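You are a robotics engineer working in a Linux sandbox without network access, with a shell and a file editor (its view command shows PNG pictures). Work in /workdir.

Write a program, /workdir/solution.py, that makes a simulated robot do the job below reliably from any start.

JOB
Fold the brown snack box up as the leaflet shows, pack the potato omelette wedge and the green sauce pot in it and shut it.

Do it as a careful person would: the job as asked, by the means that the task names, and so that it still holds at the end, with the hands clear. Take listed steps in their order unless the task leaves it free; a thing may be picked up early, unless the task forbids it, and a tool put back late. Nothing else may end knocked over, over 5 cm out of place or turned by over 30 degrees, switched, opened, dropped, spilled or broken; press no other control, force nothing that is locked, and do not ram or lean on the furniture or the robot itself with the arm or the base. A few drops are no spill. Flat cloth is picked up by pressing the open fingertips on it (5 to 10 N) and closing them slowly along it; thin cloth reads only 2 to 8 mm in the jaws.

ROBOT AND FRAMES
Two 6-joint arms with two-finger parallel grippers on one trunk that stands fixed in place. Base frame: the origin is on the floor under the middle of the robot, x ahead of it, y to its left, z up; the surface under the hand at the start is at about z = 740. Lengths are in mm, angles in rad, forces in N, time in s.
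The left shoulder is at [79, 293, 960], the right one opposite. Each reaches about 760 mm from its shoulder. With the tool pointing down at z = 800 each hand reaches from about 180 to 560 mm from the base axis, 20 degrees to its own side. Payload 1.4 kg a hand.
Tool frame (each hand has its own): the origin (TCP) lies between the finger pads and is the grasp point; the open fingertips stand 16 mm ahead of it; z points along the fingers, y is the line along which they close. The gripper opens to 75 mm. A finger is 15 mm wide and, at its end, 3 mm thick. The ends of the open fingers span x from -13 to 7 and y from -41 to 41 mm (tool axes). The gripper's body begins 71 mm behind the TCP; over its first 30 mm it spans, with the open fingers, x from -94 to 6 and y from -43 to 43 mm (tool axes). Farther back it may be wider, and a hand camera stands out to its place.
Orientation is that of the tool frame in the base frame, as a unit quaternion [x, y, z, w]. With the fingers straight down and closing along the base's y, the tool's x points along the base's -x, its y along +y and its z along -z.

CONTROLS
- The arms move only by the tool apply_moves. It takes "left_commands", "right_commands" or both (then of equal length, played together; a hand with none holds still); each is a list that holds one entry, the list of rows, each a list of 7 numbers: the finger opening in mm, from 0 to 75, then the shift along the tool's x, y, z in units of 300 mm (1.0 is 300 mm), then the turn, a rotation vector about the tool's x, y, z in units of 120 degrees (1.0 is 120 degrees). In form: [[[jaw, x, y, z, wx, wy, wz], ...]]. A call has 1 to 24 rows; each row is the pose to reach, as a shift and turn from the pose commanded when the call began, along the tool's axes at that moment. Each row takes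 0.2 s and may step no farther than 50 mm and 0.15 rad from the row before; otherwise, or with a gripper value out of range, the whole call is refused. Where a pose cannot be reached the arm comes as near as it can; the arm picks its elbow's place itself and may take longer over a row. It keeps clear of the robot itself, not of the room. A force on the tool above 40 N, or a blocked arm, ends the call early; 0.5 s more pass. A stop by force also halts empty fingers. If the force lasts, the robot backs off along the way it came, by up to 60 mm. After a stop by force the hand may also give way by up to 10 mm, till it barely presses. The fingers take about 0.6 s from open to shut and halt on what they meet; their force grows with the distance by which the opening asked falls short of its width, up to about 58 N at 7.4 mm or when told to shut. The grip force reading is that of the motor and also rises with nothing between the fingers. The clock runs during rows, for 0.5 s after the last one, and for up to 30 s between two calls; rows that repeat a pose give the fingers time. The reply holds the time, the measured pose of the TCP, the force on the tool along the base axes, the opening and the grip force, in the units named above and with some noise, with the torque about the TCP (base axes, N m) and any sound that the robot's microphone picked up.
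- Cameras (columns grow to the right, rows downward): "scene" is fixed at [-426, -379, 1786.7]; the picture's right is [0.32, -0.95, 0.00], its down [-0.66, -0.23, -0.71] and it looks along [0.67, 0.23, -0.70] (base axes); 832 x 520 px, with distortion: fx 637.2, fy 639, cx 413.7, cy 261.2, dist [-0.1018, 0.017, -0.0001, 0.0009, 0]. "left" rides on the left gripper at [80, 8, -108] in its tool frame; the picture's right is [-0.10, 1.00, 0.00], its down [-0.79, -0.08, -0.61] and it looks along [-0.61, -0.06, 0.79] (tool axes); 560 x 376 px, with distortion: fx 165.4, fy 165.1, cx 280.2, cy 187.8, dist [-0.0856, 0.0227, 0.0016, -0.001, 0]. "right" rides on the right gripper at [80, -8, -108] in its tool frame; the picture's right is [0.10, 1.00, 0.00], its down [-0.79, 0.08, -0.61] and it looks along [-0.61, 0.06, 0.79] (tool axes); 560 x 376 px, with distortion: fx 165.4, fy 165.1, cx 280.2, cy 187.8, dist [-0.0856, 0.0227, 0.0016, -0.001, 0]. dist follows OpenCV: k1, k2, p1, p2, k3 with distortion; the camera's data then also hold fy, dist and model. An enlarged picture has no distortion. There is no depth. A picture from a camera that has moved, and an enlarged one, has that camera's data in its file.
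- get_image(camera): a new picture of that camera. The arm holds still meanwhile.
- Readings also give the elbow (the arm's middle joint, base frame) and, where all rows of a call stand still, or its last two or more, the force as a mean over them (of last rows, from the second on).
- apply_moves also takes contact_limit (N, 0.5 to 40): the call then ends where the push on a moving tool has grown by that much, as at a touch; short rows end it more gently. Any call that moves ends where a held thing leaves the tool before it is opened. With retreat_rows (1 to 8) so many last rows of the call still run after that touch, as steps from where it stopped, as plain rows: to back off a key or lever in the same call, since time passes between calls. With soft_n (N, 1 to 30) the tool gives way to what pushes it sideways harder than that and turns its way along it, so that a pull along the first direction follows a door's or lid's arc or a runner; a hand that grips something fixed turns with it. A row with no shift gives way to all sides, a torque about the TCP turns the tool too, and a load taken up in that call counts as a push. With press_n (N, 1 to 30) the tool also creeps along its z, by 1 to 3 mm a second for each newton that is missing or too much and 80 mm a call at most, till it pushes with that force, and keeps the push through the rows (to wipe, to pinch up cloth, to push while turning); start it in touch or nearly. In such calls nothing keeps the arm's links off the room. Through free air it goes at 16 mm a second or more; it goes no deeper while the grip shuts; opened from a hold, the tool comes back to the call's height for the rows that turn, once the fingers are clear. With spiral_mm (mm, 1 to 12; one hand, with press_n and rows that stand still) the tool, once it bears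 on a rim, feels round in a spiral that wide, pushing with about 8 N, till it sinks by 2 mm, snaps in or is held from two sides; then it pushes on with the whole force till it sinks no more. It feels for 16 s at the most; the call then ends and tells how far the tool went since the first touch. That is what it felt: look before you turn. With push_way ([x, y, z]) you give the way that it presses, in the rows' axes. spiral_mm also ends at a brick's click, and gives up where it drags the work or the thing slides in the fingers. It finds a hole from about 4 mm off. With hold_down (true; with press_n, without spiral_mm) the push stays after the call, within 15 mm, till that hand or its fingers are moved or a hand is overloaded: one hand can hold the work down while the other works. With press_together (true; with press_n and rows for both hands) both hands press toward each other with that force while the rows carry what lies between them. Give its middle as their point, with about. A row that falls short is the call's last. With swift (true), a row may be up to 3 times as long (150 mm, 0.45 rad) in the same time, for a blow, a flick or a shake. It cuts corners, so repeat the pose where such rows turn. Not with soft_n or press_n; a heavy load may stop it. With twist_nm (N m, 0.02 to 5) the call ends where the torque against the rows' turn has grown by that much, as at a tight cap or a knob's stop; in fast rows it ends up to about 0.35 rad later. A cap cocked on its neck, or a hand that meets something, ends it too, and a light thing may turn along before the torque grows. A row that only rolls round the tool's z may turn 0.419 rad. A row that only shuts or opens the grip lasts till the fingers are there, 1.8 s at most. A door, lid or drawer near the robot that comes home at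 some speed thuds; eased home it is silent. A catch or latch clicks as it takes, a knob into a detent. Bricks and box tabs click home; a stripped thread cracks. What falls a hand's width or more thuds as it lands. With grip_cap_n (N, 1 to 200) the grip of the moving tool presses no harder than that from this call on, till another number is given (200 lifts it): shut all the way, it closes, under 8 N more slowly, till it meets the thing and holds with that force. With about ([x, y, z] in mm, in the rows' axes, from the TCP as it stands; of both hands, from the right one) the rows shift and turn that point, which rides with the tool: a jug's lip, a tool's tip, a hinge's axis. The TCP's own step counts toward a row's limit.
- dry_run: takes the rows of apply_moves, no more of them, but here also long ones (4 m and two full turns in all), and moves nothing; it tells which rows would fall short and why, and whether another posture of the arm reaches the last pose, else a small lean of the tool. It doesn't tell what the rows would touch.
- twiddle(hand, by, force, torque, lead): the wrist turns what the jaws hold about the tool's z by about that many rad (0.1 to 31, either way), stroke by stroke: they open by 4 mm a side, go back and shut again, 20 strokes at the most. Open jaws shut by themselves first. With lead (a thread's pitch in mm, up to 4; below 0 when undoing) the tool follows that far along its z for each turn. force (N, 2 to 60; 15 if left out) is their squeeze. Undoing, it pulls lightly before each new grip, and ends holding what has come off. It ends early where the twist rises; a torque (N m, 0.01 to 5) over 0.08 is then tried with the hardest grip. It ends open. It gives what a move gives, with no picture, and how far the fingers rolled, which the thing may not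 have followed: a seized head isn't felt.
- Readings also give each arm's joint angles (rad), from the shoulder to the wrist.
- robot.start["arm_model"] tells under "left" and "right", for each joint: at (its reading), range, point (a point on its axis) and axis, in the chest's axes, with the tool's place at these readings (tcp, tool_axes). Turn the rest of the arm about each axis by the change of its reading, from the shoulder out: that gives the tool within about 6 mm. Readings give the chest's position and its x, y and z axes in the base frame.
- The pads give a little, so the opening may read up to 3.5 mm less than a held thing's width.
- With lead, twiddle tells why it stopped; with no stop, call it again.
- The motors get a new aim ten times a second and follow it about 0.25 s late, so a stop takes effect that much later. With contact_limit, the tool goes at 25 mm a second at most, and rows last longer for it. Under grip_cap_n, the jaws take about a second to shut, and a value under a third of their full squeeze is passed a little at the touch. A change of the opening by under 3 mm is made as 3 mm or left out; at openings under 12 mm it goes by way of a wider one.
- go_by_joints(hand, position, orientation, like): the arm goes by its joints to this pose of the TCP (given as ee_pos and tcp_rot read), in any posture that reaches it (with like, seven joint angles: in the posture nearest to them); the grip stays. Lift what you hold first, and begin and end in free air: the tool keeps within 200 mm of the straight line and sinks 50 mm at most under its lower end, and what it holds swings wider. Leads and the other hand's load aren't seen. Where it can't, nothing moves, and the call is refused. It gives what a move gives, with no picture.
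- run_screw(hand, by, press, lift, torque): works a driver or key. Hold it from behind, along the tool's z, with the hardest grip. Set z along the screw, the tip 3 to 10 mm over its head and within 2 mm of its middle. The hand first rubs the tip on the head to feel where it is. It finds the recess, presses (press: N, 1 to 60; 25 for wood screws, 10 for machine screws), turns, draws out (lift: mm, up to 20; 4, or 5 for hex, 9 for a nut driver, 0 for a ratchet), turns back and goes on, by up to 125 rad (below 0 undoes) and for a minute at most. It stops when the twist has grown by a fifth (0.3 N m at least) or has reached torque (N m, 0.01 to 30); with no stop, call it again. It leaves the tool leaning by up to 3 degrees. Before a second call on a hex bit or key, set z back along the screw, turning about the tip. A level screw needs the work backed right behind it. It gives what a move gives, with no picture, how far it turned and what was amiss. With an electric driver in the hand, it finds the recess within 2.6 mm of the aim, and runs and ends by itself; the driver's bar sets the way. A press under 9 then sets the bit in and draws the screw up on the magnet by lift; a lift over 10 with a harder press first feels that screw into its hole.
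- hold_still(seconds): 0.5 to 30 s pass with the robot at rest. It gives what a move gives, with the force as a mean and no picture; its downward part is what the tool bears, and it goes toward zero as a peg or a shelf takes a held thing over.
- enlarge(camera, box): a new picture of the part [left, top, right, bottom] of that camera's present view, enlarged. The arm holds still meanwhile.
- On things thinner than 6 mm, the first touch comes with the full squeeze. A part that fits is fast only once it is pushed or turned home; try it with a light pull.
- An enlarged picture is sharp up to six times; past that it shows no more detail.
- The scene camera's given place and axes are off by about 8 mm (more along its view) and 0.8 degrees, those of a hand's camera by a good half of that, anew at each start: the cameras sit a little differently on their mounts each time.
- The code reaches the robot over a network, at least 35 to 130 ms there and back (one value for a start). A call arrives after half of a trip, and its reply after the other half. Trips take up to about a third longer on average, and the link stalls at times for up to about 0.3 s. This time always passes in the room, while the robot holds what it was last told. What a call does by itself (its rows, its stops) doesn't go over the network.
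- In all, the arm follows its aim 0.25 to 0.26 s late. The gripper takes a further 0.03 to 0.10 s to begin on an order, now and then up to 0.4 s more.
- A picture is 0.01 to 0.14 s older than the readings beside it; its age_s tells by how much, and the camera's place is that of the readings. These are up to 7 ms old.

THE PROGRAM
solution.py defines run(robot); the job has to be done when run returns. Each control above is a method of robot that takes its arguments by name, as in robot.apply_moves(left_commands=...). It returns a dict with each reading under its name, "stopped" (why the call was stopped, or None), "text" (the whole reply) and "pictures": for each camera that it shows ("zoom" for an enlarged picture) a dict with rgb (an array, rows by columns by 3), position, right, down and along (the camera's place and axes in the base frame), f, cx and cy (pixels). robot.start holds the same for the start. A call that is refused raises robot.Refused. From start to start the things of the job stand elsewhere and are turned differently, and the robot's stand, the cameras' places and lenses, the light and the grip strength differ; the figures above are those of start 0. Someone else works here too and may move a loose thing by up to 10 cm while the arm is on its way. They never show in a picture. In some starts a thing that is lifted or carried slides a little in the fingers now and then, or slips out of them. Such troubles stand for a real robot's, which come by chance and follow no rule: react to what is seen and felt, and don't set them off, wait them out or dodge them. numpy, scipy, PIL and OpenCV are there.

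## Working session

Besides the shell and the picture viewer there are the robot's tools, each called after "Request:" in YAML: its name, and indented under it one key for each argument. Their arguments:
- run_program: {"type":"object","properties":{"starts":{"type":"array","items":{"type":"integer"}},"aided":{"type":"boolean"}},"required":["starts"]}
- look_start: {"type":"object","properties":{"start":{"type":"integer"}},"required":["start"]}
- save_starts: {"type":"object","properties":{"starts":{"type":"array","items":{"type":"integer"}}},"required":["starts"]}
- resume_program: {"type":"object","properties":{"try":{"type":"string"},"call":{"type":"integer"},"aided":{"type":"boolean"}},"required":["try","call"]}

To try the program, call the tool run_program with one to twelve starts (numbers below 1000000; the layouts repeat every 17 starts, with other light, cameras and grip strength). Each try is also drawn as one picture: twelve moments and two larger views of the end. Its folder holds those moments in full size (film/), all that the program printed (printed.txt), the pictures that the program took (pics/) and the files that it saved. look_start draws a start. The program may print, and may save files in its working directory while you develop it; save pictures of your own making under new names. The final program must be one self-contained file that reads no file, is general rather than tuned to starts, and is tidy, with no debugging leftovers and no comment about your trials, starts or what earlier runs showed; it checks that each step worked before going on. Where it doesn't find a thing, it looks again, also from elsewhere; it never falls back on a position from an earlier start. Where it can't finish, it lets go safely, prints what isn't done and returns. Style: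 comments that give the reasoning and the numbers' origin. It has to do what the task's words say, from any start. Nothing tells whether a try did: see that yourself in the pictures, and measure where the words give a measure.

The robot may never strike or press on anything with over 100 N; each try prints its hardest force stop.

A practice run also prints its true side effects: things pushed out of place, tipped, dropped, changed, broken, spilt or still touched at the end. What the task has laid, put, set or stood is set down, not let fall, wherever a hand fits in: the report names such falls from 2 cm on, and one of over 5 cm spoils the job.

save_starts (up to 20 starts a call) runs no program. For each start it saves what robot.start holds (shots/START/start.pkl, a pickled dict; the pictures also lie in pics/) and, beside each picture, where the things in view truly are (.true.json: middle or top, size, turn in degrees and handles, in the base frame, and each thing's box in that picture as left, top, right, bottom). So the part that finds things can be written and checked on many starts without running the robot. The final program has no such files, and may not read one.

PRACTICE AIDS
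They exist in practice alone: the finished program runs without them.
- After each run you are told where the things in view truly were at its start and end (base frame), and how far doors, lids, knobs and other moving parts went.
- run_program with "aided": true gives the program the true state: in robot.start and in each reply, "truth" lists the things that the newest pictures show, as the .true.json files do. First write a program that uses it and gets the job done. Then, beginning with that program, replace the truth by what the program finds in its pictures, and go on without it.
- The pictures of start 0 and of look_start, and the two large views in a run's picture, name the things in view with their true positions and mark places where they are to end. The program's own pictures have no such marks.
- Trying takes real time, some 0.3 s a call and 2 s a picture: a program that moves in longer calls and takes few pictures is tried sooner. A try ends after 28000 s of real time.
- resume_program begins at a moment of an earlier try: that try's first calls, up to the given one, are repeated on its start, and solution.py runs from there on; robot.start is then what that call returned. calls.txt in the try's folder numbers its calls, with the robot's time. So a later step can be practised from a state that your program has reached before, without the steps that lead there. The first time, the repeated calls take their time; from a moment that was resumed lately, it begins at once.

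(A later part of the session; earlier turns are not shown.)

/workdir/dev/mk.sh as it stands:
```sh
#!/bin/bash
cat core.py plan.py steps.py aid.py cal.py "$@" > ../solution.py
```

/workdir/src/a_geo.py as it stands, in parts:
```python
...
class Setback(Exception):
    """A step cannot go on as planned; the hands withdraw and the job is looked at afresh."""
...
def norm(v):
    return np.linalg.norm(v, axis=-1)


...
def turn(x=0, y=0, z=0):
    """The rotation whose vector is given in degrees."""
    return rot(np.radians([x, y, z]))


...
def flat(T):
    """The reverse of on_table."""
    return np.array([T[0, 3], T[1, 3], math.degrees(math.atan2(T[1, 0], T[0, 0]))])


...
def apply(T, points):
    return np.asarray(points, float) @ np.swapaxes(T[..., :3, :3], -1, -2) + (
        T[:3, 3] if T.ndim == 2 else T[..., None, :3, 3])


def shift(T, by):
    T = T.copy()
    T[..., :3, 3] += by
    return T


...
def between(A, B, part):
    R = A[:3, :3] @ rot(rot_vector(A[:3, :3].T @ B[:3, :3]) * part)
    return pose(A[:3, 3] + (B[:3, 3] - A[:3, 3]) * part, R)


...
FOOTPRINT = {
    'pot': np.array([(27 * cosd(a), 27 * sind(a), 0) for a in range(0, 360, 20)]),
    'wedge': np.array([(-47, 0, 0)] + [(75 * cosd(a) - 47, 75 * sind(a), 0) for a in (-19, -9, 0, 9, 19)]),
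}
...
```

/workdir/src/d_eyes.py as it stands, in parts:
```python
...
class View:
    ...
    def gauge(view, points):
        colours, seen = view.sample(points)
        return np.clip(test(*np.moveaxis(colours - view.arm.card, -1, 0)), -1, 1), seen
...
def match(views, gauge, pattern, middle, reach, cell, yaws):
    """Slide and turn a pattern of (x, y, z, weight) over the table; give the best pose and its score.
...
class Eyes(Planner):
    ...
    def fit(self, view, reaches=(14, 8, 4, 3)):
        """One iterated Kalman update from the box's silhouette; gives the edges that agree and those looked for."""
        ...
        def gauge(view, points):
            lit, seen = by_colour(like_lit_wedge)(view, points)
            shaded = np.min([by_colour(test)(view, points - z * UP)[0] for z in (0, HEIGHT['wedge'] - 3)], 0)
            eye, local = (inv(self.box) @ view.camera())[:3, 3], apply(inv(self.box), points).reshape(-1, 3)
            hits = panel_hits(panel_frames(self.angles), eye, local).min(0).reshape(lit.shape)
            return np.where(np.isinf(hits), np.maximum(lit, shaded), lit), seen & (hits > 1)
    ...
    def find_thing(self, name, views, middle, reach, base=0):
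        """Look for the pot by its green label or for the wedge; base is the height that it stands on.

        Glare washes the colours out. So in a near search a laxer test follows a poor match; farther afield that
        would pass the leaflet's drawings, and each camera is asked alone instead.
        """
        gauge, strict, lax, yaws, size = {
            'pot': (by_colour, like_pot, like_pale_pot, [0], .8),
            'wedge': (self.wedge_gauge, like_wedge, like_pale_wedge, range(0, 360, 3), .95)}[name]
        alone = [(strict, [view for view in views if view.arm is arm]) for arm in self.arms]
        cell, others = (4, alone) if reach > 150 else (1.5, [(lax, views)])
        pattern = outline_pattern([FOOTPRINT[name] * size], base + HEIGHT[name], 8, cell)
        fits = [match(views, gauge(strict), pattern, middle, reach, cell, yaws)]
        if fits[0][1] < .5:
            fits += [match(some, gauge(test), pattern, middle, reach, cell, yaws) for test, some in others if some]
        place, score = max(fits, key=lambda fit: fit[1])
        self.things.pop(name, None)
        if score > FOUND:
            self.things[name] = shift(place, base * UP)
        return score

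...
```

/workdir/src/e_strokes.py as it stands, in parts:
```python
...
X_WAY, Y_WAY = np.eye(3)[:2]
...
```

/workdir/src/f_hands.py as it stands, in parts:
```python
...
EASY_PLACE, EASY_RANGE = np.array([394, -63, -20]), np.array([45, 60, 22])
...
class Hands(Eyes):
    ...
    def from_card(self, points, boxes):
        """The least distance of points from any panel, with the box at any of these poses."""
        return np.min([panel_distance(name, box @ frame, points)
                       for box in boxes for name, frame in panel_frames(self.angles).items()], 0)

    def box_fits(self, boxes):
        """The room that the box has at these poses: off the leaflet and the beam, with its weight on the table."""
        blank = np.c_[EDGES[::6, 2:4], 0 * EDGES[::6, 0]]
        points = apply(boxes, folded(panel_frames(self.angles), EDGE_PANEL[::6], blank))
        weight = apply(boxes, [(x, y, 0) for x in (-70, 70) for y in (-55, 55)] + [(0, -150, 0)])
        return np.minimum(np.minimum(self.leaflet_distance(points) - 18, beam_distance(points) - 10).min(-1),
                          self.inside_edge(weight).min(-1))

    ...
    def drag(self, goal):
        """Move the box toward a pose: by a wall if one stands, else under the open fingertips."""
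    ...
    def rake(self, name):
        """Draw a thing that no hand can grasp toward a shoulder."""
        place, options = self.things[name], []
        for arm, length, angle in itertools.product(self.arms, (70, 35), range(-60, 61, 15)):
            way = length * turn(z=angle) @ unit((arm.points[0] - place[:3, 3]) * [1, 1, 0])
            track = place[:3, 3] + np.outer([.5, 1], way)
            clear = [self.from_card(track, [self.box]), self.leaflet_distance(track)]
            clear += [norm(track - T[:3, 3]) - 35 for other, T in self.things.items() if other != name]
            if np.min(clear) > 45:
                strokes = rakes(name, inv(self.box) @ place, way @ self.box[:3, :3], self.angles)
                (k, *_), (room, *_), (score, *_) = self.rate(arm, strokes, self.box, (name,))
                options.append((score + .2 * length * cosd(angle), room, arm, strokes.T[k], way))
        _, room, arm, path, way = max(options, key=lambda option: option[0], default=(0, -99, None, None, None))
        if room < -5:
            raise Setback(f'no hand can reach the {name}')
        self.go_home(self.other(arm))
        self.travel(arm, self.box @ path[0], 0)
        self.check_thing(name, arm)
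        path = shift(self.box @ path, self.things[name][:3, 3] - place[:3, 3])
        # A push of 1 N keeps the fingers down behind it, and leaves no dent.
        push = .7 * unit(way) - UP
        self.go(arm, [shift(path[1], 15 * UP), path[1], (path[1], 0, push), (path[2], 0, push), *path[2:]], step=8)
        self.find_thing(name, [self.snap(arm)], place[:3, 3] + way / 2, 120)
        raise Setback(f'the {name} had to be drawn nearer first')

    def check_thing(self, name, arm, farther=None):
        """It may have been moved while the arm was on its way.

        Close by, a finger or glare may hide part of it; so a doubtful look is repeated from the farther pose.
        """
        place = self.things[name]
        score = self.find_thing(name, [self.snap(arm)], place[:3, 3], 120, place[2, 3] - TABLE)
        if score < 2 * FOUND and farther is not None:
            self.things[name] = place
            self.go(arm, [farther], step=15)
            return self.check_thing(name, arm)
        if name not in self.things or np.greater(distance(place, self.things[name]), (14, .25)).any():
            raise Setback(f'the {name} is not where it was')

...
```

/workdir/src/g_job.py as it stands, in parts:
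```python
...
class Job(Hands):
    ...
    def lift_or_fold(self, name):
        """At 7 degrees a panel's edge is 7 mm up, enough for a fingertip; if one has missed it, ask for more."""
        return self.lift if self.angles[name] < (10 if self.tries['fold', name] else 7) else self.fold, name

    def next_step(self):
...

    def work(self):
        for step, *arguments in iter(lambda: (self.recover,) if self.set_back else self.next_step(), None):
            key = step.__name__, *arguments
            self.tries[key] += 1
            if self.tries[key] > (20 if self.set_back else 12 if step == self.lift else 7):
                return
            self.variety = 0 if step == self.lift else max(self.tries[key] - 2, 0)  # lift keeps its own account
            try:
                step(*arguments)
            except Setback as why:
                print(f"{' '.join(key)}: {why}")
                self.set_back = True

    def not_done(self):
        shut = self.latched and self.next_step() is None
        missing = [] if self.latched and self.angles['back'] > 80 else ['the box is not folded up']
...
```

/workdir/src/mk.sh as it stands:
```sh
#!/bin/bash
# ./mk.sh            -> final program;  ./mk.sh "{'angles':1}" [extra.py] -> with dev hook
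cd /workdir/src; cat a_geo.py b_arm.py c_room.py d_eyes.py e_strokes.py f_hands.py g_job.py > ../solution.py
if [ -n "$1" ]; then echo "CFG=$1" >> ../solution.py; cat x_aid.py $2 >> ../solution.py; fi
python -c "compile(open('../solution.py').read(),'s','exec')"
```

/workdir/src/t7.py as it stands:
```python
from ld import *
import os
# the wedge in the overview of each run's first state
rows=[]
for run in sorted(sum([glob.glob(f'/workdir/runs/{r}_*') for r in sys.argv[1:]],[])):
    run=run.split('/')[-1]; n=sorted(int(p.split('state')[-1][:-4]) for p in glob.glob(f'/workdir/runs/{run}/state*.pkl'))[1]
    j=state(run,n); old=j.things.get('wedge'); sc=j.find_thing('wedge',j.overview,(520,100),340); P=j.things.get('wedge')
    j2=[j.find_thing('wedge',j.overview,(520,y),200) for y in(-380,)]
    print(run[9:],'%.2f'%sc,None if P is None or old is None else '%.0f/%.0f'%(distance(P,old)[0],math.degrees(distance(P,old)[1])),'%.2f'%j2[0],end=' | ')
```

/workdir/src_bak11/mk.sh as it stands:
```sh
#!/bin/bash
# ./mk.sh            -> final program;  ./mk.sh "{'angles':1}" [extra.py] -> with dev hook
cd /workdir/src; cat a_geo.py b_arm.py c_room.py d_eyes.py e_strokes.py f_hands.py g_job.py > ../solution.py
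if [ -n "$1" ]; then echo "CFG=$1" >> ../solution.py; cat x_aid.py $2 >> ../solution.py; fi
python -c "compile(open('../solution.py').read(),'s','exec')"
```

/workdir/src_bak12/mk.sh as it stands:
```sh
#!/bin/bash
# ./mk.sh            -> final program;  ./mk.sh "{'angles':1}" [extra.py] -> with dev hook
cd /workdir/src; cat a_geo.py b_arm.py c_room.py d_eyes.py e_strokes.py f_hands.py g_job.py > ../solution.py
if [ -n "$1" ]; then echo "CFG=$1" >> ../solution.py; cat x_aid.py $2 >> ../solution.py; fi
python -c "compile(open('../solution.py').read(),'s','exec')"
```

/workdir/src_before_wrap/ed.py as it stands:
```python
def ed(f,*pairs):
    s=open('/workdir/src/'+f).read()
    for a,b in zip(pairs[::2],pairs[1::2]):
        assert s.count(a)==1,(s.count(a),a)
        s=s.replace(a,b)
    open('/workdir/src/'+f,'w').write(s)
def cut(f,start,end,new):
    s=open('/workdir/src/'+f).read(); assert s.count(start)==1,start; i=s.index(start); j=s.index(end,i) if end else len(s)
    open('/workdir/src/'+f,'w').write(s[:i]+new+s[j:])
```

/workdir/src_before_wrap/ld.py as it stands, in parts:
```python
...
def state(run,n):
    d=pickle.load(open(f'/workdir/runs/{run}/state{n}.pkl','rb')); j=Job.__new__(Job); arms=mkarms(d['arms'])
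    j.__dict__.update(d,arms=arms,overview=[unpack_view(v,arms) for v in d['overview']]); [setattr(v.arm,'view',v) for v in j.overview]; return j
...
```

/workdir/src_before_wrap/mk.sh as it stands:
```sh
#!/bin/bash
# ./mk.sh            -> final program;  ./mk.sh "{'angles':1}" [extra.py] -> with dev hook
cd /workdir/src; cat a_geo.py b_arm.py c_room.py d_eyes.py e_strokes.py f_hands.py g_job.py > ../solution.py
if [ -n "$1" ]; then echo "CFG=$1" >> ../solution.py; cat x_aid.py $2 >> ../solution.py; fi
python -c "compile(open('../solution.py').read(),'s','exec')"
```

```bash
cd /workdir/src; export OMP_NUM_THREADS=1; python - <<'E'
from ed import *
ed('d_eyes.py','''        cell, others = (4, alone) if reach > 150 else (1.5, [(lax, views)])
''','''        cell, others, discount = (4, alone, .15) if reach > 150 else (1.5, [(lax, views)], 0)
''','''        fits = [match(views, gauge(strict), pattern, middle, reach, cell, yaws)]
        if fits[0][1] < .5:
            fits += [match(some, gauge(test), pattern, middle, reach, cell, yaws) for test, some in others if some]
        place, score = max(fits, key=lambda fit: fit[1])
''','''        place, score = match(views, gauge(strict), pattern, middle, reach, cell, yaws)
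        for test, some in others * int(score < .5):
            other, merit = match(some or views, gauge(test), pattern, middle, reach, cell, yaws)
            if merit - discount > score:
                place, score = other, merit - discount
''','''would pass the leaflet's drawings, and each camera is asked alone instead.''','''would pass the leaflet's drawings, so each camera is asked alone instead, and trusted a little less.''')
ed('d_eyes.py','other, merit = match(some or','other, alike = match(some or','if merit - discount > score:','if alike - discount > score:','other, merit - discount','other, alike - discount',
'for test, some in others * int(score < .5):','for test, some in others if score < .5 else ():')
E
python t7.py 082 081; echo; grep -n "variety" [a-g]_*.py; sed -n 95,246p c_room.py
```

```text
119 0.57 0/0 0.31 | 124 0.62 0/0 0.26 | 125 0.57 0/0 0.29 | 129 0.54 0/0 0.16 | 136 0.46 0/3 0.27 | 142 0.57 0/0 0.32 | 153 0.53 0/0 0.22 | 159 0.51 0/0 0.31 | 120 0.58 0/0 0.19 | 121 0.64 0/0 -0.11 | 122 0.62 0/0 0.26 | 123 0.58 0/0 0.26 | 126 0.64 0/0 0.11 | 128 0.60 0/0 0.19 | 131 0.63 0/0 0.12 | 133 0.67 0/0 0.12 | 135 0.52 0/0 0.26 | 176 0.54 0/0 0.37 | 
c_room.py:114:        self.variety = 0  # grows while a step keeps failing, so that other strokes get their turn
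c_room.py:148:        cost = strokes.cost + np.random.default_rng(self.variety).uniform(0, 4 * self.variety, len(T))
g_job.py:440:            self.variety = 0 if step == self.lift else max(self.tries[key] - 2, 0)  # lift keeps its own account
            room = np.minimum(room, box_room(T[keep, step], jaw[step], angles, touch))
            good = room >= min(-6, room.max())
            keep, room = keep[good], room[good]
        # Some strokes are tight by their nature; the roomiest of them then counts as having enough.
        room = np.maximum(room, room * 10 / np.clip(room.max(), 1, 10))
        self.T, self.jaw, self.room, self.cost = T[keep], jaw, room, cost[keep]
        self.tags = [None if tags is None else tags[i] for i in keep]


class Planner(Rig):
    """Knows where things stand, and finds ways and strokes that keep clear of them."""

    def __init__(self, robot):
        super().__init__(robot)
        self.box = None
        self.angles = dict.fromkeys(CREASES, 0.0)
        self.things = {}  # name: pose of its underside
        self.leaflet = None  # pose of the middle of its lower edge, y toward its back
        self.edge = None  # the table's near edge: inward normal and offset
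        self.variety = 0  # grows while a step keeps failing, so that other strokes get their turn

    def leaflet_distance(self, points):
        """The leaflet is an A3 sheet that leans at 63 degrees on a prop 193 deep."""
        if self.leaflet is None:
            return np.full(points.shape[:-1], 999.0)
        x, y, z = np.moveaxis(apply(inv(self.leaflet), points), -1, 0)
        profile = np.maximum(np.maximum(.452 * z - .892 * y, .976 * (y - 193) + .217 * z), z - 265)
        return solid_distance(np.stack([profile, abs(x) - 210], -1))

    def inside_edge(self, points):
        return points[..., :2] @ self.edge[0] - self.edge[1]

    def room(self, arm, T, jaw, ignore=()):
        """For each pose, the room left by the robot itself, the leaflet and the loose things."""
        X = arm_points(arm, T, jaw)
        room = (np.minimum(beam_distance(X), self.leaflet_distance(X) - 4) - ARM_RADII).min(-1) - 6
        # The robot refuses to bring fingers, gripper and wrist nearer to its trunk than this.
        P = apply(T, [[0, 0, -16], [-44, 0, -90], [-44, 0, -182]])
        room = np.minimum(room, (P[..., 0] - [206, 246, 240] + np.maximum(P[..., 2] - 950, 0)).min(-1))
        for name, place in self.things.items():
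            near = (norm(T[..., :3, 3] - place[:3, 3]) < 220) & (T[..., 2, 3] < TABLE + 80)
            if name not in ignore and near.any():
                P = hand_points(FINE, T[near], np.broadcast_to(jaw, near.shape)[near])
                beyond = np.stack([footprint_distance(name, place, P), P[..., 2] - place[2, 3] - HEIGHT[name]], -1)
                room[near] = np.minimum(room[near], (solid_distance(beyond) - FINE[:, 3]).min(-1) - 3)
        return room

    def rate(self, arm, strokes, box, ignore=(), count=250):
        """The best choices among strokes for the box at that pose: their indices, room and merit."""
        T = box @ strokes.T
        q, spare, _ = arm.posture(T)
        flips = abs(np.diff(q, axis=1)).max((1, 2), initial=0) > 2.5
        room = np.where(flips, -99, np.minimum(strokes.room, spare.min(1)))
        cost = strokes.cost + np.random.default_rng(self.variety).uniform(0, 4 * self.variety, len(T))
        order = np.argsort(cost - merit(room))[:3 * count]
        T, room = T[order], room[order]
        room = np.minimum(room, self.room(arm, T, strokes.jaw, ignore).min(1))
        # Fingertips that come down to the table's height need the table under them.
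        tips = hand_points(COARSE[[0, 4]], T, strokes.jaw)
        room = np.minimum(room, np.where(tips[..., 2] < TABLE + 16, self.inside_edge(tips) - 8, 99).min((1, 2)))
        score = merit(room) - cost[order]
        best = np.argsort(-score)[:count]
        return order[best], room[best], score[best]

    def plan(self, arm, box, lead, *others, ignore=(), effort=4):
        """Choose from lead for this arm and from each (strokes, steps of lead meanwhile) for the other arm."""
        index, room, score = self.rate(arm, lead, box, ignore, 10 * effort)
        X, chosen, mate = arm_points(arm, box @ lead.T[index], lead.jaw), [], self.other(arm)
        for strokes, meanwhile in others:
            if room.max() < -25:
                return Plan(-999, room.max(), arm, None, None)
            own, own_room, own_score = self.rate(mate, strokes, box, ignore, 120 * effort // strokes.T.shape[1])
            Y = arm_points(mate, box @ strokes.T[own, 1:], strokes.jaw[1:])
            gap = np.array([between_arms(x[meanwhile, None, None], Y).min((0, 2)) for x in X])
            total = own_score + apart_merit(gap)
            pick = total.argmax(1)
            score = score + total.max(1)
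            room = np.minimum(room, np.minimum(own_room[pick], gap[np.arange(len(pick)), pick]))
            chosen.append(strokes.T[own[pick]])
        best = score.argmax()
        paths = [lead.T[index[best]]] + [T[best] for T in chosen]
        return Plan(score[best], room[best], arm, paths, lead.tags[index[best]])

    def choose(self, arm, strokes):
        """The best of the strokes for one arm while the other stays where it is."""
        index, room, score = self.rate(arm, strokes, self.box)
        gap = self.from_other(arm, self.box @ strokes.T[index], strokes.jaw).min(1)
        best = np.argmax(score + apart_merit(gap))
        if min(room[best], gap[best]) < -8:
            raise Setback(f'the {arm.name} hand has no room')
        return strokes.T[index[best]]

    def from_other(self, arm, T, jaw):
        mate = self.other(arm)
        return between_arms(arm_points(arm, T, jaw), arm_points(mate, mate.aim, mate.jaw))

    def free_room(self, arm, T, jaw):
        """For each pose, the room left by everything, with nothing to be touched."""
        room = np.minimum(self.room(arm, T, jaw), self.from_other(arm, T, jaw))
        if self.box is not None:
            room = np.minimum(room, box_room(inv(self.box) @ T, jaw, self.angles))
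        return room

    def raised(self, arm, inward=0, lift=-.1, elbow=1.55, wrist=1.45):
        """A pose given by its joints that has the fingertips above the leaflet's top (z = 1005)."""
        return arm.real(np.array([inward, lift, elbow, wrist, np.pi / 2, 0]), slack=0)[0]

    def go_home(self, arm):
        if distance(arm.aim, self.raised(arm))[0] > 15:
            self.travel(arm, self.raised(arm))

    def way(self, arm, goal, jaw):
        """A way by the joints to the goal, straight if that is clear, else over and around; and its room."""
        def over(T, z, back=0):
            return shift(T, [*(arm.points[0] - T[:3, 3])[:2] * back, max(z - T[2, 3], 0)])

        home, best = self.raised(arm), None
        detours = [[]] + [[over(arm.aim, *v), over(goal, *v)]
                          for v in ((860,), (930,), (900, .18), (980, .18), (1030,))]
        detours += [[home]] + [[over(arm.aim, *v), home, over(goal, *v)] for v in ((900,), (950, .18), (1030,))]
        for detour in detours:
            corners = arm.posture(np.array([arm.aim, *detour, goal]))[0]
            corners = np.clip(bent(corners, .5), arm.low + .03, arm.high - .03)
            path = []
            for q0, q1 in zip(corners, corners[1:]):
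                count = math.ceil(abs((q1 - q0) * [1.6, 1.6, 1.2, 1, 1, 1]).max() / .12 + 1e-6)
                path += [arm.real(q0 + (q1 - q0) * (i + 1) / count, slack=0)[0] for i in range(count)]
            path = np.array(path[:-1] + [goal])
            dip = min(arm.aim[2, 3], goal[2, 3]) - path[:, 2, 3].min()
            room = min(self.free_room(arm, path, max(jaw, arm.jaw)).min(), 25 - dip)
            if best is None or room > best[1] + 3:
                best = path, room
            if room > 12:
                break
        return best

    def travel(self, arm, goal, jaw=None, pace=1):
        jaw = arm.jaw if jaw is None else jaw
        path, room = self.way(arm, goal, jaw)
        if room < min(-6, self.free_room(arm, arm.aim[None], arm.jaw)[0]):
            raise Setback(f'the {arm.name} hand has no clear way')
        if not arm.anchored:
            self.anchor(arm)
        self.go(arm, [(T, jaw) for T in path], step=60 * pace, twist=.2 * pace)

    def withdraw(self, arm, length=80):
        """Leave the box by the straight way that keeps clearest of it."""
        ways = unit([UP, -arm.aim[:3, 2], UP - arm.aim[:3, 2]]
                    + [[cosd(a), sind(a), rise] for a in range(0, 360, 30) for rise in (.3, 1, 2.5)])
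        T = pose(arm.aim[:3, 3] + length * ways[:, None] * np.linspace(.15, 1, 6)[:, None], arm.aim[:3, :3])
        room = np.minimum(self.free_room(arm, T, arm.jaw), arm.posture(T)[1])
        self.go(arm, [T[np.argmax(merit(room).sum(1) + 6 * ways[:, 2]), -1]], hold=0)
```

```bash
cd /workdir; grep -a '^==\|no hand\|Setback' runs/082_start128/log.txt | cut -c1-200 | head -50; ls runs/082_start128/ | head -60; cat src/dry.py; cat src/x_aid.py
```

```text
== 0 t0 prepare |  | true 
== 61 t112 lift wall+ |  | true 
== 72 t148 fold wall+ | wall+=10 | true wall+=9
== 92 t202 lift inner | wall+=93 ear+=-16 | true wall+=92 ear+=-15 ear-=1
== 103 t235 lift wall- | wall+=93 ear+=-16 inner=15 | true wall+=91 ear+=-15 ear-=1 inner=17
== 123 t287 fold wall- | wall+=93 wall-=8 ear+=-15 ear-=1 front=1 inner=16 | true wall+=91 wall-=8 ear+=-15 ear-=1 inner=17
== 141 t336 fold wall- | wall+=92 wall-=18 ear+=-15 ear-=1 inner=15 | true wall+=91 wall-=17 ear+=-15 ear-=1 inner=16
== 160 t366 fold wall- | wall+=92 wall-=17 ear+=-15 ear-=1 inner=15 | true wall+=91 wall-=17 ear+=-15 ear-=1 inner=16
== 174 t385 fold wall- | wall+=92 wall-=17 ear+=-15 ear-=1 front=1 inner=15 | true wall+=91 wall-=17 ear+=-15 ear-=1 inner=16
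== 188 t403 fold wall- | wall+=92 wall-=17 ear+=-15 ear-=1 front=1 inner=15 | true wall+=91 wall-=17 ear+=-15 ear-=1 inner=16
== 202 t421 fold wall- | wall+=92 wall-=16 ear+=-15 ear-=1 front=1 inner=15 | true wall+=91 wall-=17 ear+=-15 ear-=1 inner=16
== 216 t439 fold wall- | wall+=92 wall-=16 ear+=-15 ear-=1 front=1 inner=15 | true wall+=91 wall-=17 ear+=-15 ear-=1 inner=16
== 230 t457 fold wall- | wall+=92 wall-=16 ear+=-15 ear-=1 front=1 inner=15 back=-1 | true wall+=91 wall-=17 ear+=-15 ear-=1 inner=16
calls.txt
film
film.png
log.txt
pics
printed.txt
rec.pkl
solution.py
state0.pkl
state103.pkl
state123.pkl
state141.pkl
state160.pkl
state174.pkl
state188.pkl
state202.pkl
state216.pkl
state230.pkl
state61.pkl
state72.pkl
state92.pkl
# offline: the whole job on a kinematic stand-in, with every step assumed to work
import sys,time,pickle,traceback
for f in ('a_geo','b_arm','c_room','d_eyes','e_strokes','f_hands','g_job'): exec(compile(open(f+'.py').read(),f+'.py','exec'))
from scipy.spatial.transform import Rotation
np.set_printoptions(precision=1,suppress=True,linewidth=200)
LAY=pickle.load(open('lay40.pkl','rb')); VERB=int(__import__('os').environ.get('V',0))
class Fake:
    def __init__(s,k):
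        s.start=pickle.load(open(f'../shots/{k}/start.pkl','rb')); s.o=dict(s.start,text=''); s.a={h:Arm(h,s.start) for h in HANDS}; s.n=0; s.t=0; s.pics=0
    def apply_moves(s,**kw):
        s.n+=1; s.o=dict(s.o,stopped=None,text='heard click click'); s.t+=.6+.2*len(kw.get('left_commands',kw.get('right_commands'))[0])
        for h in HANDS:
            if h+'_commands' in kw:
                r=kw[h+'_commands'][0][-1]; a=s.g.arms[h=='right']; T=a.nominal(a.q_aim)[0]@inv(TIP)
                s.o[h+'_ee_pos']=T[:3,3].tolist(); s.o[h+'_tcp_rot']=Rotation.from_matrix(T[:3,:3]).as_quat().tolist()
                if 'grip_cap_n' in kw: s.w={7.5:52,4:6,25:6,15:2,30:2}.get(kw['grip_cap_n'],0),h
                s.o[h+'_gripper_force']=3; s.o[h+'_opening']=max(r[0],s.w[0] if s.w[1]==h else 0)-8*(kw.get('grip_cap_n')==2); s.o[h+'_joint angles']=np.insert(a.q_aim,2,0).tolist()
        return s.o
    w=0,''
    class Refused(Exception): pass
    def go_by_joints(s,**k): return s.o
    def hold_still(s,seconds): s.t+=seconds; return s.o
class Stuck(Exception): pass
class Dry(Job):
    def snap(s,arm): s.robot.pics+=1; return arm.view.moved(arm.aim)
    def follow(s,*a): return 1,1
    def measure(s,views,ranges):
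        s.mm(views,ranges); return 1,1
    def mm(s,views,ranges):
        K=sum(s.telling(v,list(ranges)) for v in views)+np.eye(len(ranges))/64
        if VERB or np.diag(np.linalg.inv(K)).max()>9: print('  view',list(ranges),len(views),np.sqrt(np.diag(np.linalg.inv(K))).round(2).tolist())
    def prepare(s):
        for arm in sorted(s.arms,key=lambda arm:-arm.side*arm.aim[1,3]): s.travel(arm,s.raised(arm,arm.q[0]),75); s.go_home(arm)
        s.__dict__.update(pickle.loads(pickle.dumps(LAY[s.k]))); s.log=[]; s.prepared=True; t=time.time(); s.choose_first_wall(); s.log.append(f'({time.time()-t:.0f}s)')
        for a in s.arms: a.view=View(s.robot.start['pictures'][a.name],Arm(a.name,s.robot.start),a); a.view.arm=a
    def recover(s):
        if not s.log[-1].startswith('rake'): raise Stuck('setback')
        s.set_back=False
    def rake(s,name): s.log.append('rake'+name[0]); super().rake(name)
    def find_thing(s,name,v,mid,*a): s.things[name]=shift(s.things[name],2*(mid-s.things[name][:3,3])*(sys._getframe(1).f_code.co_name=='rake')); return 1
    def close_softly(s,arm,w): s.go(arm,[(arm.aim,w)])
    def tow(s,*a): super().tow(*a); s.log.append('t')
    def drag(s,goal): super().drag(goal); s.log.append('D'+str(flat(s.box).round().astype(int).tolist()).replace(' ',''))
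    def park(s,name,b): super().park(name,b); s.log.append(f'P{name[0]}'+str(flat(s.things[name])[:2].round().astype(int).tolist()).replace(' ',''))
    def arrange(s,*d):
        t=time.time(); p=super().arrange(*d); f=sys._getframe(1); s.log.append(f"{f.f_code.co_name.replace('fold_','')}{f.f_locals.get('name','')[-2:]}:{p.arm.name[0].upper()}{p.room:.0f}"+(f'({time.time()-t:.0f}s)' if time.time()-t>6 else '')); return p
    def take_up(s,arm,name,grip,h): s.log.append(f'{name}:{arm.name[0].upper()}{lean(grip):.0f}'); super().take_up(arm,name,grip,h)
def agreement(v,e,grid): return np.where(grid[...,0]*(1 if abs(G.edge[0][1])>.3 else 0)+grid[...,1]>(940 if abs(G.edge[0][1])>.3 else 330),1,-1).astype('f4')
if __name__=='__main__':
  for k in sys.argv[1:]:
    t=time.time(); r=Fake(int(k)); G=r.g=Dry(r); G.k=int(k)
    try: G.work(); end=G.not_done() or 'OK'
    except Stuck as e: end='STUCK '+str(e)
    except Exception: end='ERR '+repr(sys.exc_info()[1])[:80]+str([(f.name,f.lineno) for f in traceback.extract_tb(sys.exc_info()[2])[-2:]])
    print(k,end,flat(LAY[G.k]['box']).round(),'calls',r.n,'pics',r.pics,'sim',round(r.t),'cpu',round(time.time()-t),'\n   ',*G.log,flush=True)

# ---- dev hook
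import pickle,sys,time,traceback,base64,os
np.set_printoptions(precision=1,suppress=True,linewidth=200)
SHORT={'right ear':'ear-','left ear':'ear+','right side wall':'wall-','left side wall':'wall+','front wall':'front','wall top':'top','inner wall':'inner','back wall':'back','lid':'lid','lid flap':'flap'}
LOG=open('log.txt','w'); REC=[]; CFG=globals().get('CFG',{})
def log(*a): print(*a,file=LOG,flush=True)
def fa(A): return ' '.join(f'{n}={A[n]:.0f}' for n in CREASES if n in A and abs(A[n])>.6)
class Spy:
    def __init__(s,r): s.r=r; s.start=r.start; s.Refused=r.Refused; s.n=0; s.T={}; s.A={}; s.t=0; s.see(r.start)
    def see(s,o):
        s.t=o.get('time',s.t); T={t['name'].replace('brown snack box ','').replace('brown snack ',''):t for t in o.get('truth',[])}; s.T.update(T)
        s.A.update({SHORT[n]:t['now'] for n,t in T.items() if n in SHORT and 'now' in t}); s.last=o
    def __getattr__(s,k):
        def f(**kw):
            s.n+=1; o=getattr(s.r,k)(**kw); s.see(o); h=[l for l in o['text'].split('\n') if 'heard' in l]
            if o.get('stopped') or h: log('   !',s.n,o.get('stopped'),*h)
            if 'out of reach' in o['text']: log('   !',s.n,*[l for l in o['text'].split('\n') if 'out of reach' in l])
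            return o
        return f
    told={}
    def news(s):
        d={n:a for n,a in s.A.items() if abs(a-s.told.get(n,0))>.9}; s.told={**s.told,**d}; return ' '.join(f'{n}={a:.0f}' for n,a in d.items())
    def tbox(s):
        b=s.T.get('box'); return f"[{b['centre'][0]:.0f} {b['centre'][1]:.0f} {(b['yaw']+360)%360-180:.0f} t{b.get('tilt',0):.0f}]" if b else ''
def pack_view(v):
    d=dict(v.__dict__); d['arm']=v.arm.name; d.pop('colours'); return d
def pack_arm(a): return dict(a.__dict__,view=None)
_Job=Job
class Job(_Job):
    def snap(s,arm):
        v=super().snap(arm); v.png=cv2.imencode('.png',s.robot.last['pictures'][arm.name]['rgb'])[1]; v.n=s.robot.n; return v
    def go_together(s,paths,**k):
        super().go_together(paths,**k); f=sys._getframe(1)
        while f.f_code.co_name in('go','move'): f=f.f_back
        if f.f_code.co_name!='travel' and s.box is not None:
            for a in paths: log(f'    {s.robot.n} {f.f_code.co_name}',a.name[0],s.tips_in_box(a).round(),'err',((a.tips()-a.aim)[:3,3]@s.box[:3,:3]).round(),f'jaw {a.opening:.1f}/{a.squeeze:.1f} |' if a.squeeze>.3 else f'jaw {a.opening:.0f} |',s.robot.news(),s.robot.tbox())
    ranges=None
    def measure(s,views,ranges):
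        s.ranges=ranges; s.before=s.state(),s.spread.copy(); r=super().measure(views,ranges); s.ranges=None; return r
    def follow(s,views,*a):
        x,P=s.before if s.ranges is not None else(s.state(),s.spread.copy()); r=super().follow(views,*a); A=s.robot.A
        REC.append(dict(n=s.robot.n,step=s.title,ranges=s.ranges,args=a,x=x,P=P,views=[pack_view(v) for v in views],A=dict(A),T=pickle.loads(pickle.dumps(s.robot.T)),after=s.state(),card=[a.card for a in s.arms],things=dict(s.things),r=r))
        bad={n:f'{s.angles[n]:.0f}/{A[n]:.0f}' for n in A if abs(s.angles[n]-A[n])>4}
        log(f'  {s.robot.n} see',list(s.ranges or[]),len(views),'%d/%d'%tuple(r),flat(s.box),s.robot.tbox(),bad or'',''if A else fa(s.angles))
        if CFG.get('angles'): s.angles={**s.angles,**A}
        return r
    def find_thing(s,name,views,*a):
        r=super().find_thing(name,views,*a); t=[t for n,t in s.robot.T.items() if name in n.split()]
        REC.append(dict(n=s.robot.n,thing=name,args=a,x=s.state(),views=[pack_view(v) for v in views] if len(views)<3 else[],T=t,card=[a.card for a in s.arms],r=r))
        log(f'  {s.robot.n} {name} {r:.2f}',flat(s.things[name]) if name in s.things else None,*[(np.round(q['centre']),round(q['yaw'])) for q in t]); return r
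    title='prepare'
    def next_step(s):
        r=super().next_step(); s.title=r and ' '.join([r[0].__name__,*r[1:]]); log(f'== {s.robot.n} t{s.robot.t:.0f}',s.title,'|',fa(s.angles),'| true',fa(s.robot.A)); s.steps.append(s.title)
        d={k:v for k,v in s.__dict__.items() if k not in('robot','overview','arms')}; d['arms']=[pack_arm(a) for a in s.arms]; d['overview']=[pack_view(v) for v in s.overview]
        pickle.dump(d,open(f'state{s.robot.n}.pkl','wb'))
        if s.title and s.title.startswith(CFG.get('stop','#')): return None
        return r
    def arrange(s,*d):
        t=time.process_time(); p=super().arrange(*d); log(f'  plan {p.arm.name} room {p.room:.0f} cpu {time.process_time()-t:.0f}',*[f'z{P[1,:3,2]}x{P[1,:3,0]}' for P in p.paths]); return p
    def recover(s): log('  RECOVER'); s.steps.append('!'); super().recover()
def unpack_view(d,arms):
    v=View.__new__(View); v.__dict__.update(d); v.arm=arms[d['arm']=='right']; v.colours=colours_of(cv2.imdecode(d['png'],1)); return v
def finish(job):
    job.work()
    for _ in range(3):
        with contextlib.suppress(Setback):
            job.hands_off()
            break
    print('Not done: ' + ', '.join(job.not_done()) if job.not_done() else 'Done.')
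def run(robot):
    r=Spy(robot)
    if 'state' in CFG:
        if not isinstance(CFG['state'],str): CFG['state']=min(['/workdir/runs/%s/state%d.pkl'%x for x in CFG['state']],key=lambda p:sum(norm(a['q']-np.array(robot.start[a['name']+'_joint angles'])[JOINTS]) for a in pickle.load(open(p,'rb'))['arms']))
        d=pickle.load(open(CFG['state'],'rb')); job=Job.__new__(Job); arms=[Arm.__new__(Arm) for _ in HANDS]
        for a,x in zip(arms,d['arms']): a.__dict__.update({'squeeze':0,**x})
        job.__dict__.update({**dict(pressed_home=False,variety=0,missed=[],walls=['wall+','wall-'],prepared=True,set_back=False,unsure={},tries=collections.Counter()),**d},robot=r,arms=arms,overview=[unpack_view(v,arms) for v in d['overview']]); [setattr(v.arm,'view',v) for v in job.overview]; r.n=int(CFG['state'].split('state')[-1][:-4]); r.A=dict(job.angles) if r.T else{}
    else: job=Job(r)
    job.steps=[]
    try: finish(job)
    except Exception: log(traceback.format_exc()); print(traceback.format_exc()[-500:])
    finally:
        pickle.dump(([pack_arm(a) for a in job.arms],REC),open('rec.pkl','wb'))
        print(f't{r.t:.0f} n{r.n}',','.join(str(t).replace('fold_ear','').replace('fold','F').replace('lift','L').replace(' ','') for t in job.steps))
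```

```bash
cd /workdir/src; export OMP_NUM_THREADS=1; python - <<'E'
from ed import *
ed('f_hands.py','''        if room < -5:
            raise Setback(f'no hand can reach the {name}')
''','''        if room < -5:
            self.back_off(name)
            raise Setback(f'no hand could reach the {name}')
''','''    def check_thing(self, name, arm, farther=None):''','''    def back_off(self, name):
        """Draw the box away from a thing that lies too near it for the fingers."""
        def gap(thing, box):
            return self.from_card(apply(self.things[thing], FOOTPRINT[thing]), [between(self.box, box, .5), box]).min()

        goals = [shift(self.box, 70 * turn(z=angle) @ X_WAY) for angle in range(0, 360, 20)]
        goals = [goal for goal in goals if self.box_fits(goal) > min(self.box_fits(self.box), 0) - 3
                 and all(gap(thing, goal) > min(gap(thing, self.box), 12) for thing in set(self.things) - self.packed)]
        if goals and gap(name, self.box) < 70:
            self.drag(max(goals, key=lambda goal: gap(name, goal) - .1 * norm(goal[:2, 3] - EASY_PLACE[:2])))

    def check_thing(self, name, arm, farther=None):''')
ed('g_job.py','''            if self.tries[key] > (20 if self.set_back else 12 if step == self.lift else 7):
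                return
            self.variety = 0 if step == self.lift else max(self.tries[key] - 2, 0)  # lift keeps its own account
''','''            if self.tries[key] > (24 if self.set_back else 16 if step == self.lift else 8):
                return
            # A pinch that merely slips is no setback; lift keeps its own account of those.
            self.variety = max(setbacks[key] - 1 if step == self.lift else self.tries[key] - 2, 0)
''','''                self.set_back = True

    def not_done''','''                self.set_back = True
                setbacks[key] += 1

    def not_done''','''    def work(self):
''','''    def work(self):
        setbacks = collections.Counter()
''','''        """At 7 degrees a panel's edge is 7 mm up, enough for a fingertip; if one has missed it, ask for more."""
        return self.lift if self.angles[name] < (10 if self.tries['fold', name] else 7) else self.fold, name
''','''        """At 8 degrees a panel's edge is 8 mm up, enough for a fingertip.

        If one has missed it, ask for more; if it will not come higher, make do with less.
        """
        least = 8 + 2 * bool(self.tries['fold', name]) - self.tries['lift', name] // 4
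        return self.lift if self.angles[name] < least else self.fold, name
''')
E
cat > /tmp/bo.py <<'E'
from ld import *
j=state('082_start128',160)
print(flat(j.box),{n:flat(T) for n,T in j.things.items()},j.angles)
for n in j.things: print(n,j.from_card(apply(j.things[n],FOOTPRINT[n]),[j.box]).min())
def slide(arm,path,end): print('slide',arm.name,flat(end)); j.box=end
def tow(arm,path,end): print('tow',arm.name,flat(end)); j.box=end
j.slide=slide; j.tow=tow; j.go_home=lambda a:None
j.back_off('wedge')
for n in j.things: print(n,j.from_card(apply(j.things[n],FOOTPRINT[n]),[j.box]).min())
E
PYTHONPATH=. python /tmp/bo.py; cat ../runs/082_start128/printed.txt | tail; /workdir/lg 082_start128 123 165 170 | tail -50
```

```text
fold wall-: no hand can reach the wedge
fold wall-: no hand can reach the wedge
fold wall-: no hand can reach the wedge
fold wall-: no hand can reach the wedge
fold wall-: no hand can reach the wedge
fold wall-: no hand can reach the wedge
Not done: the box is not folded up, the pot is not packed, the wedge is not packed, the lid is not shut
t457 n230 prepare,Lwall+,Fwall+,Linner,Lwall-,Fwall-,Fwall-,!,Fwall-,!,Fwall-,!,Fwall-,!,Fwall-,!,Fwall-,!,Fwall-
 123 see ['wall-'] 1 227/264 [392.2 -62.3 -31.4] [390 -59 -31] 
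== 123 t287 fold wall- | wall+=93 wall-=8 ear+=-15 ear-=1 front=1 inner=16
 plan left room 15 cpu 1 z[0.2 -0.1 -1 ]x[-0 -1 0.1] z[0 0 -1]x[-0.5 -0.9 0 ]
 126 see [] 1 178/186 [393.4 -63.6 -31.3] [390 -59 -31] 
 127 press r [23 -152 -1] err [-2 -2 -2] jaw 51 | [390 -59 -31]
 129 see [] 1 114/129 [392.5 -63.1 -31.2] [390 -59 -31] 
 130 sweep l [-143 -16 1] err [-5 -1 -2] jaw 0.0/40.6 | [390 -59 -31]
 131 sweep l [-110 2 -1] err [-72 17 -20] jaw 0.0/39.9 | wall-=3 [414 -82 -41]
 133 fold l [-100 -13 41] err [-1 2 -1] jaw 0.0/40.7 | wall-=17 [414 -83 -41]
 134 withdraw l [-114 11 115] err [0 1 -1] jaw 0.0/40.2 | [414 -83 -41]
 135 let_up r [25 -155 7] err [-1 -5 -3] jaw 51 | [413 -82 -41]
 136 withdraw r [26 -151 89] err [0 -1 -1] jaw 51 | [413 -82 -41]
 141 see ['wall-', 'ear-'] 2 262/382 [416.7 -86.2 -41.4] [413 -82 -41] {'wall-': '109/17'} 
 141 see ['wall-', 'ear-'] 2 289/391 [416.7 -86.2 -41.4] [413 -82 -41] {'wall-': '45/17', 'ear-': '-10/1'} 
 141 see ['wall-', 'ear-'] 2 360/393 [416.6 -86.4 -41.4] [413 -82 -41] 
== 141 t336 fold wall- | wall+=92 wall-=18 ear+=-15 ear-=1 inner=15
 RECOVER
 142 let_go l [-38 4 105] err [-3 -1 -5] jaw 0.0/40.7 | [413 -82 -41]
 143 let_go l [-38 4 106] err [-3 -1 -4] jaw 16 | [413 -82 -41]
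 144 withdraw l [-90 23 165] err [-1 0 -2] jaw 16 | [413 -82 -41]
 160 see [] 6 1142/1256 [416.3 -85.7 -41.3] [413 -82 -41] 
 160 wedge 0.61 [608 -4 -123] (array([614., 8., 752]), -115)
 160 pot 0.59 [496 128 0] (array([493., 136., 752]), -4)
== 160 t366 fold wall- | wall+=92 wall-=17 ear+=-15 ear-=1 inner=15
 RECOVERTraceback (most recent call last):
  File "/tmp/bo.py", line 1, in <module>
    from ld import *
  File "/workdir/src/ld.py", line 3, in <module>
    for f in ('a_geo','b_arm','c_room','d_eyes','e_strokes','f_hands','g_job'): exec(compile(open(f'/workdir/src/{f}.py').read(),f+'.py','exec'))
                                                                                ~~~~^^^^^^^^^^^^^^^^^^^^^^^^^^^^^^^^^^^^^^^^^^^^^^^^^^^^^^^^^^^^^
  File "a_geo.py", line 15, in <module>
    import cv2
ModuleNotFoundError: No module named 'cv2'
```

```bash
cd /workdir/src; export OMP_NUM_THREADS=1; cp /tmp/bo.py bo.py; python bo.py; awk 'length>120{print FILENAME": "FNR}' [a-g]_*.py; ls ../shots | tr '\n' ' '
```

```text
[416.32 -85.73 -41.34] {'wedge': array([ 608.,   -4., -123.]), 'pot': array([496., 128.,   0.])} {'wall+': np.float64(92.3426287380312), 'wall-': np.float64(16.878375516531822), 'ear+': np.float64(-15.184607433122821), 'ear-': np.float64(0.9566431215936753), 'front': np.float64(0.5629152428550405), 'top': np.float64(0.012842469914195348), 'inner': np.float64(15.086346370659694), 'back': np.float64(-0.29850034504425926), 'lid': np.float64(0.21553167153203595), 'flap': np.float64(0.3038498687769811)}
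wedge 9.182741641939174
pot 16.16105719659788
tow right [362.7  -40.73 -41.34]
wedge 60.797961561549734
pot 16.544661512366133
0 1 10 11 12 13 14 15 16 2 3 4 5 6 7 8 9 
```

```bash
cd /workdir/src; export OMP_NUM_THREADS=1; (timeout 560 python dry.py 0 4 9 > d1.txt 2>&1 &) ; timeout 560 python dry.py 1 6 13 > d2.txt 2>&1; sleep 20; cat d1.txt d2.txt | cut -c1-500
```

```text
pack wedge: the wedge had to be drawn nearer first
0 OK [400. -16. -41.] calls 261 pics 73 sim 732 cpu 19 
    (1s) pot:L15 Pp[580,232] liftl+:R15 foldl+:R18 lifter:L14 t D[394,-63,-32] liftl-:R15 foldl-:L16 earr+:L17 earr-:L17 t D[319,-63,-32] front:L8 t D[394,-63,-20] liftap:R15 foldap:R20 t D[369,-33,-20] raise_lid:L8 pot:L28 rakew wedge:L36 lower_lid:L26 tuck_flap:L25 press_lid:R24
4 OK [ 395. -249.  -48.] calls 262 pics 72 sim 736 cpu 17 
    (0s) liftl-:R15 foldl-:L19 pot:L0 Pp[544,208] wedge:R44 Pw[472,184] t D[394,-63,-20] lifter:L14 liftl+:R12 foldl+:R15 earr+:L18 earr-:L17 t D[319,-63,-32] front:L3 t D[394,-63,-20] liftap:R15 foldap:R17 raise_lid:L8 pot:L0 wedge:L15 lower_lid:L32 tuck_flap:L48 press_lid:R24
9 OK [ 355. -132.  -10.] calls 257 pics 71 sim 725 cpu 18 
    (1s) liftl+:R15 foldl+:R14 lifter:R14 t D[394,-63,-32] liftl-:R15 foldl-:L16 earr+:L17 earr-:L17 pot:L0 Pp[508,220] t D[319,-63,-32] front:L8 t D[394,-63,-20] liftap:R15 foldap:R19 t D[344,-3,-20] raise_lid:L8 pot:L0 wedge:R36 lower_lid:L12 tuck_flap:L56 press_lid:L24
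1 OK [ 303. -105.  -69.] calls 278 pics 76 sim 770 cpu 20 
    (1s) pot:L0 Pp[544,208] liftl+:R15 foldl+:R16 wedge:L36 Pw[472,184] t D[394,-63,-20] lifter:L14 t D[394,-63,-32] liftl-:R15 foldl-:L16 earr+:L17 earr-:L17 t D[319,-63,-32] front:L3 t D[394,-63,-20] liftap:R15 foldap:R19 t D[369,-33,-20] raise_lid:L8 pot:L0 wedge:L15 lower_lid:L26 tuck_flap:L25 press_lid:R24
  view ['wall-', 'ear-'] 2 [0.48, 4.07]
pack wedge: the wedge had to be drawn nearer first
6 OK [ 429. -130.  -12.] calls 258 pics 71 sim 746 cpu 17 
    (0s) D[394,-123,-12] liftl+:R13 foldl+:R22 lifter:R9 t D[419,-93,-20] liftl-:R15 foldl-:L19 earr+:L17 earr-:L17 t D[319,-122,-32] front:L7 t D[394,-63,-20] liftap:R15 foldap:R17 raise_lid:L8 pot:R50 rakew wedge:L44 lower_lid:L32 tuck_flap:L48 press_lid:R24
13 OK [331. -86. -44.] calls 254 pics 69 sim 710 cpu 15 
    (1s) liftl+:R15 foldl+:R15 lifter:R4 wedge:L28 Pw[544,208] t D[394,-63,-32] liftl-:R15 foldl-:L16 earr+:L17 earr-:L17 t D[319,-63,-32] front:L8 t D[394,-33,-20] liftap:R15 foldap:R19 raise_lid:L8 pot:L50 wedge:L15 lower_lid:L26 tuck_flap:L48 press_lid:R22
```

```bash
cd /workdir/src; ./mk.sh; cp ../solution.py ../final_083pre.py; ./mk.sh "{}"
```

```text
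(no output)
```

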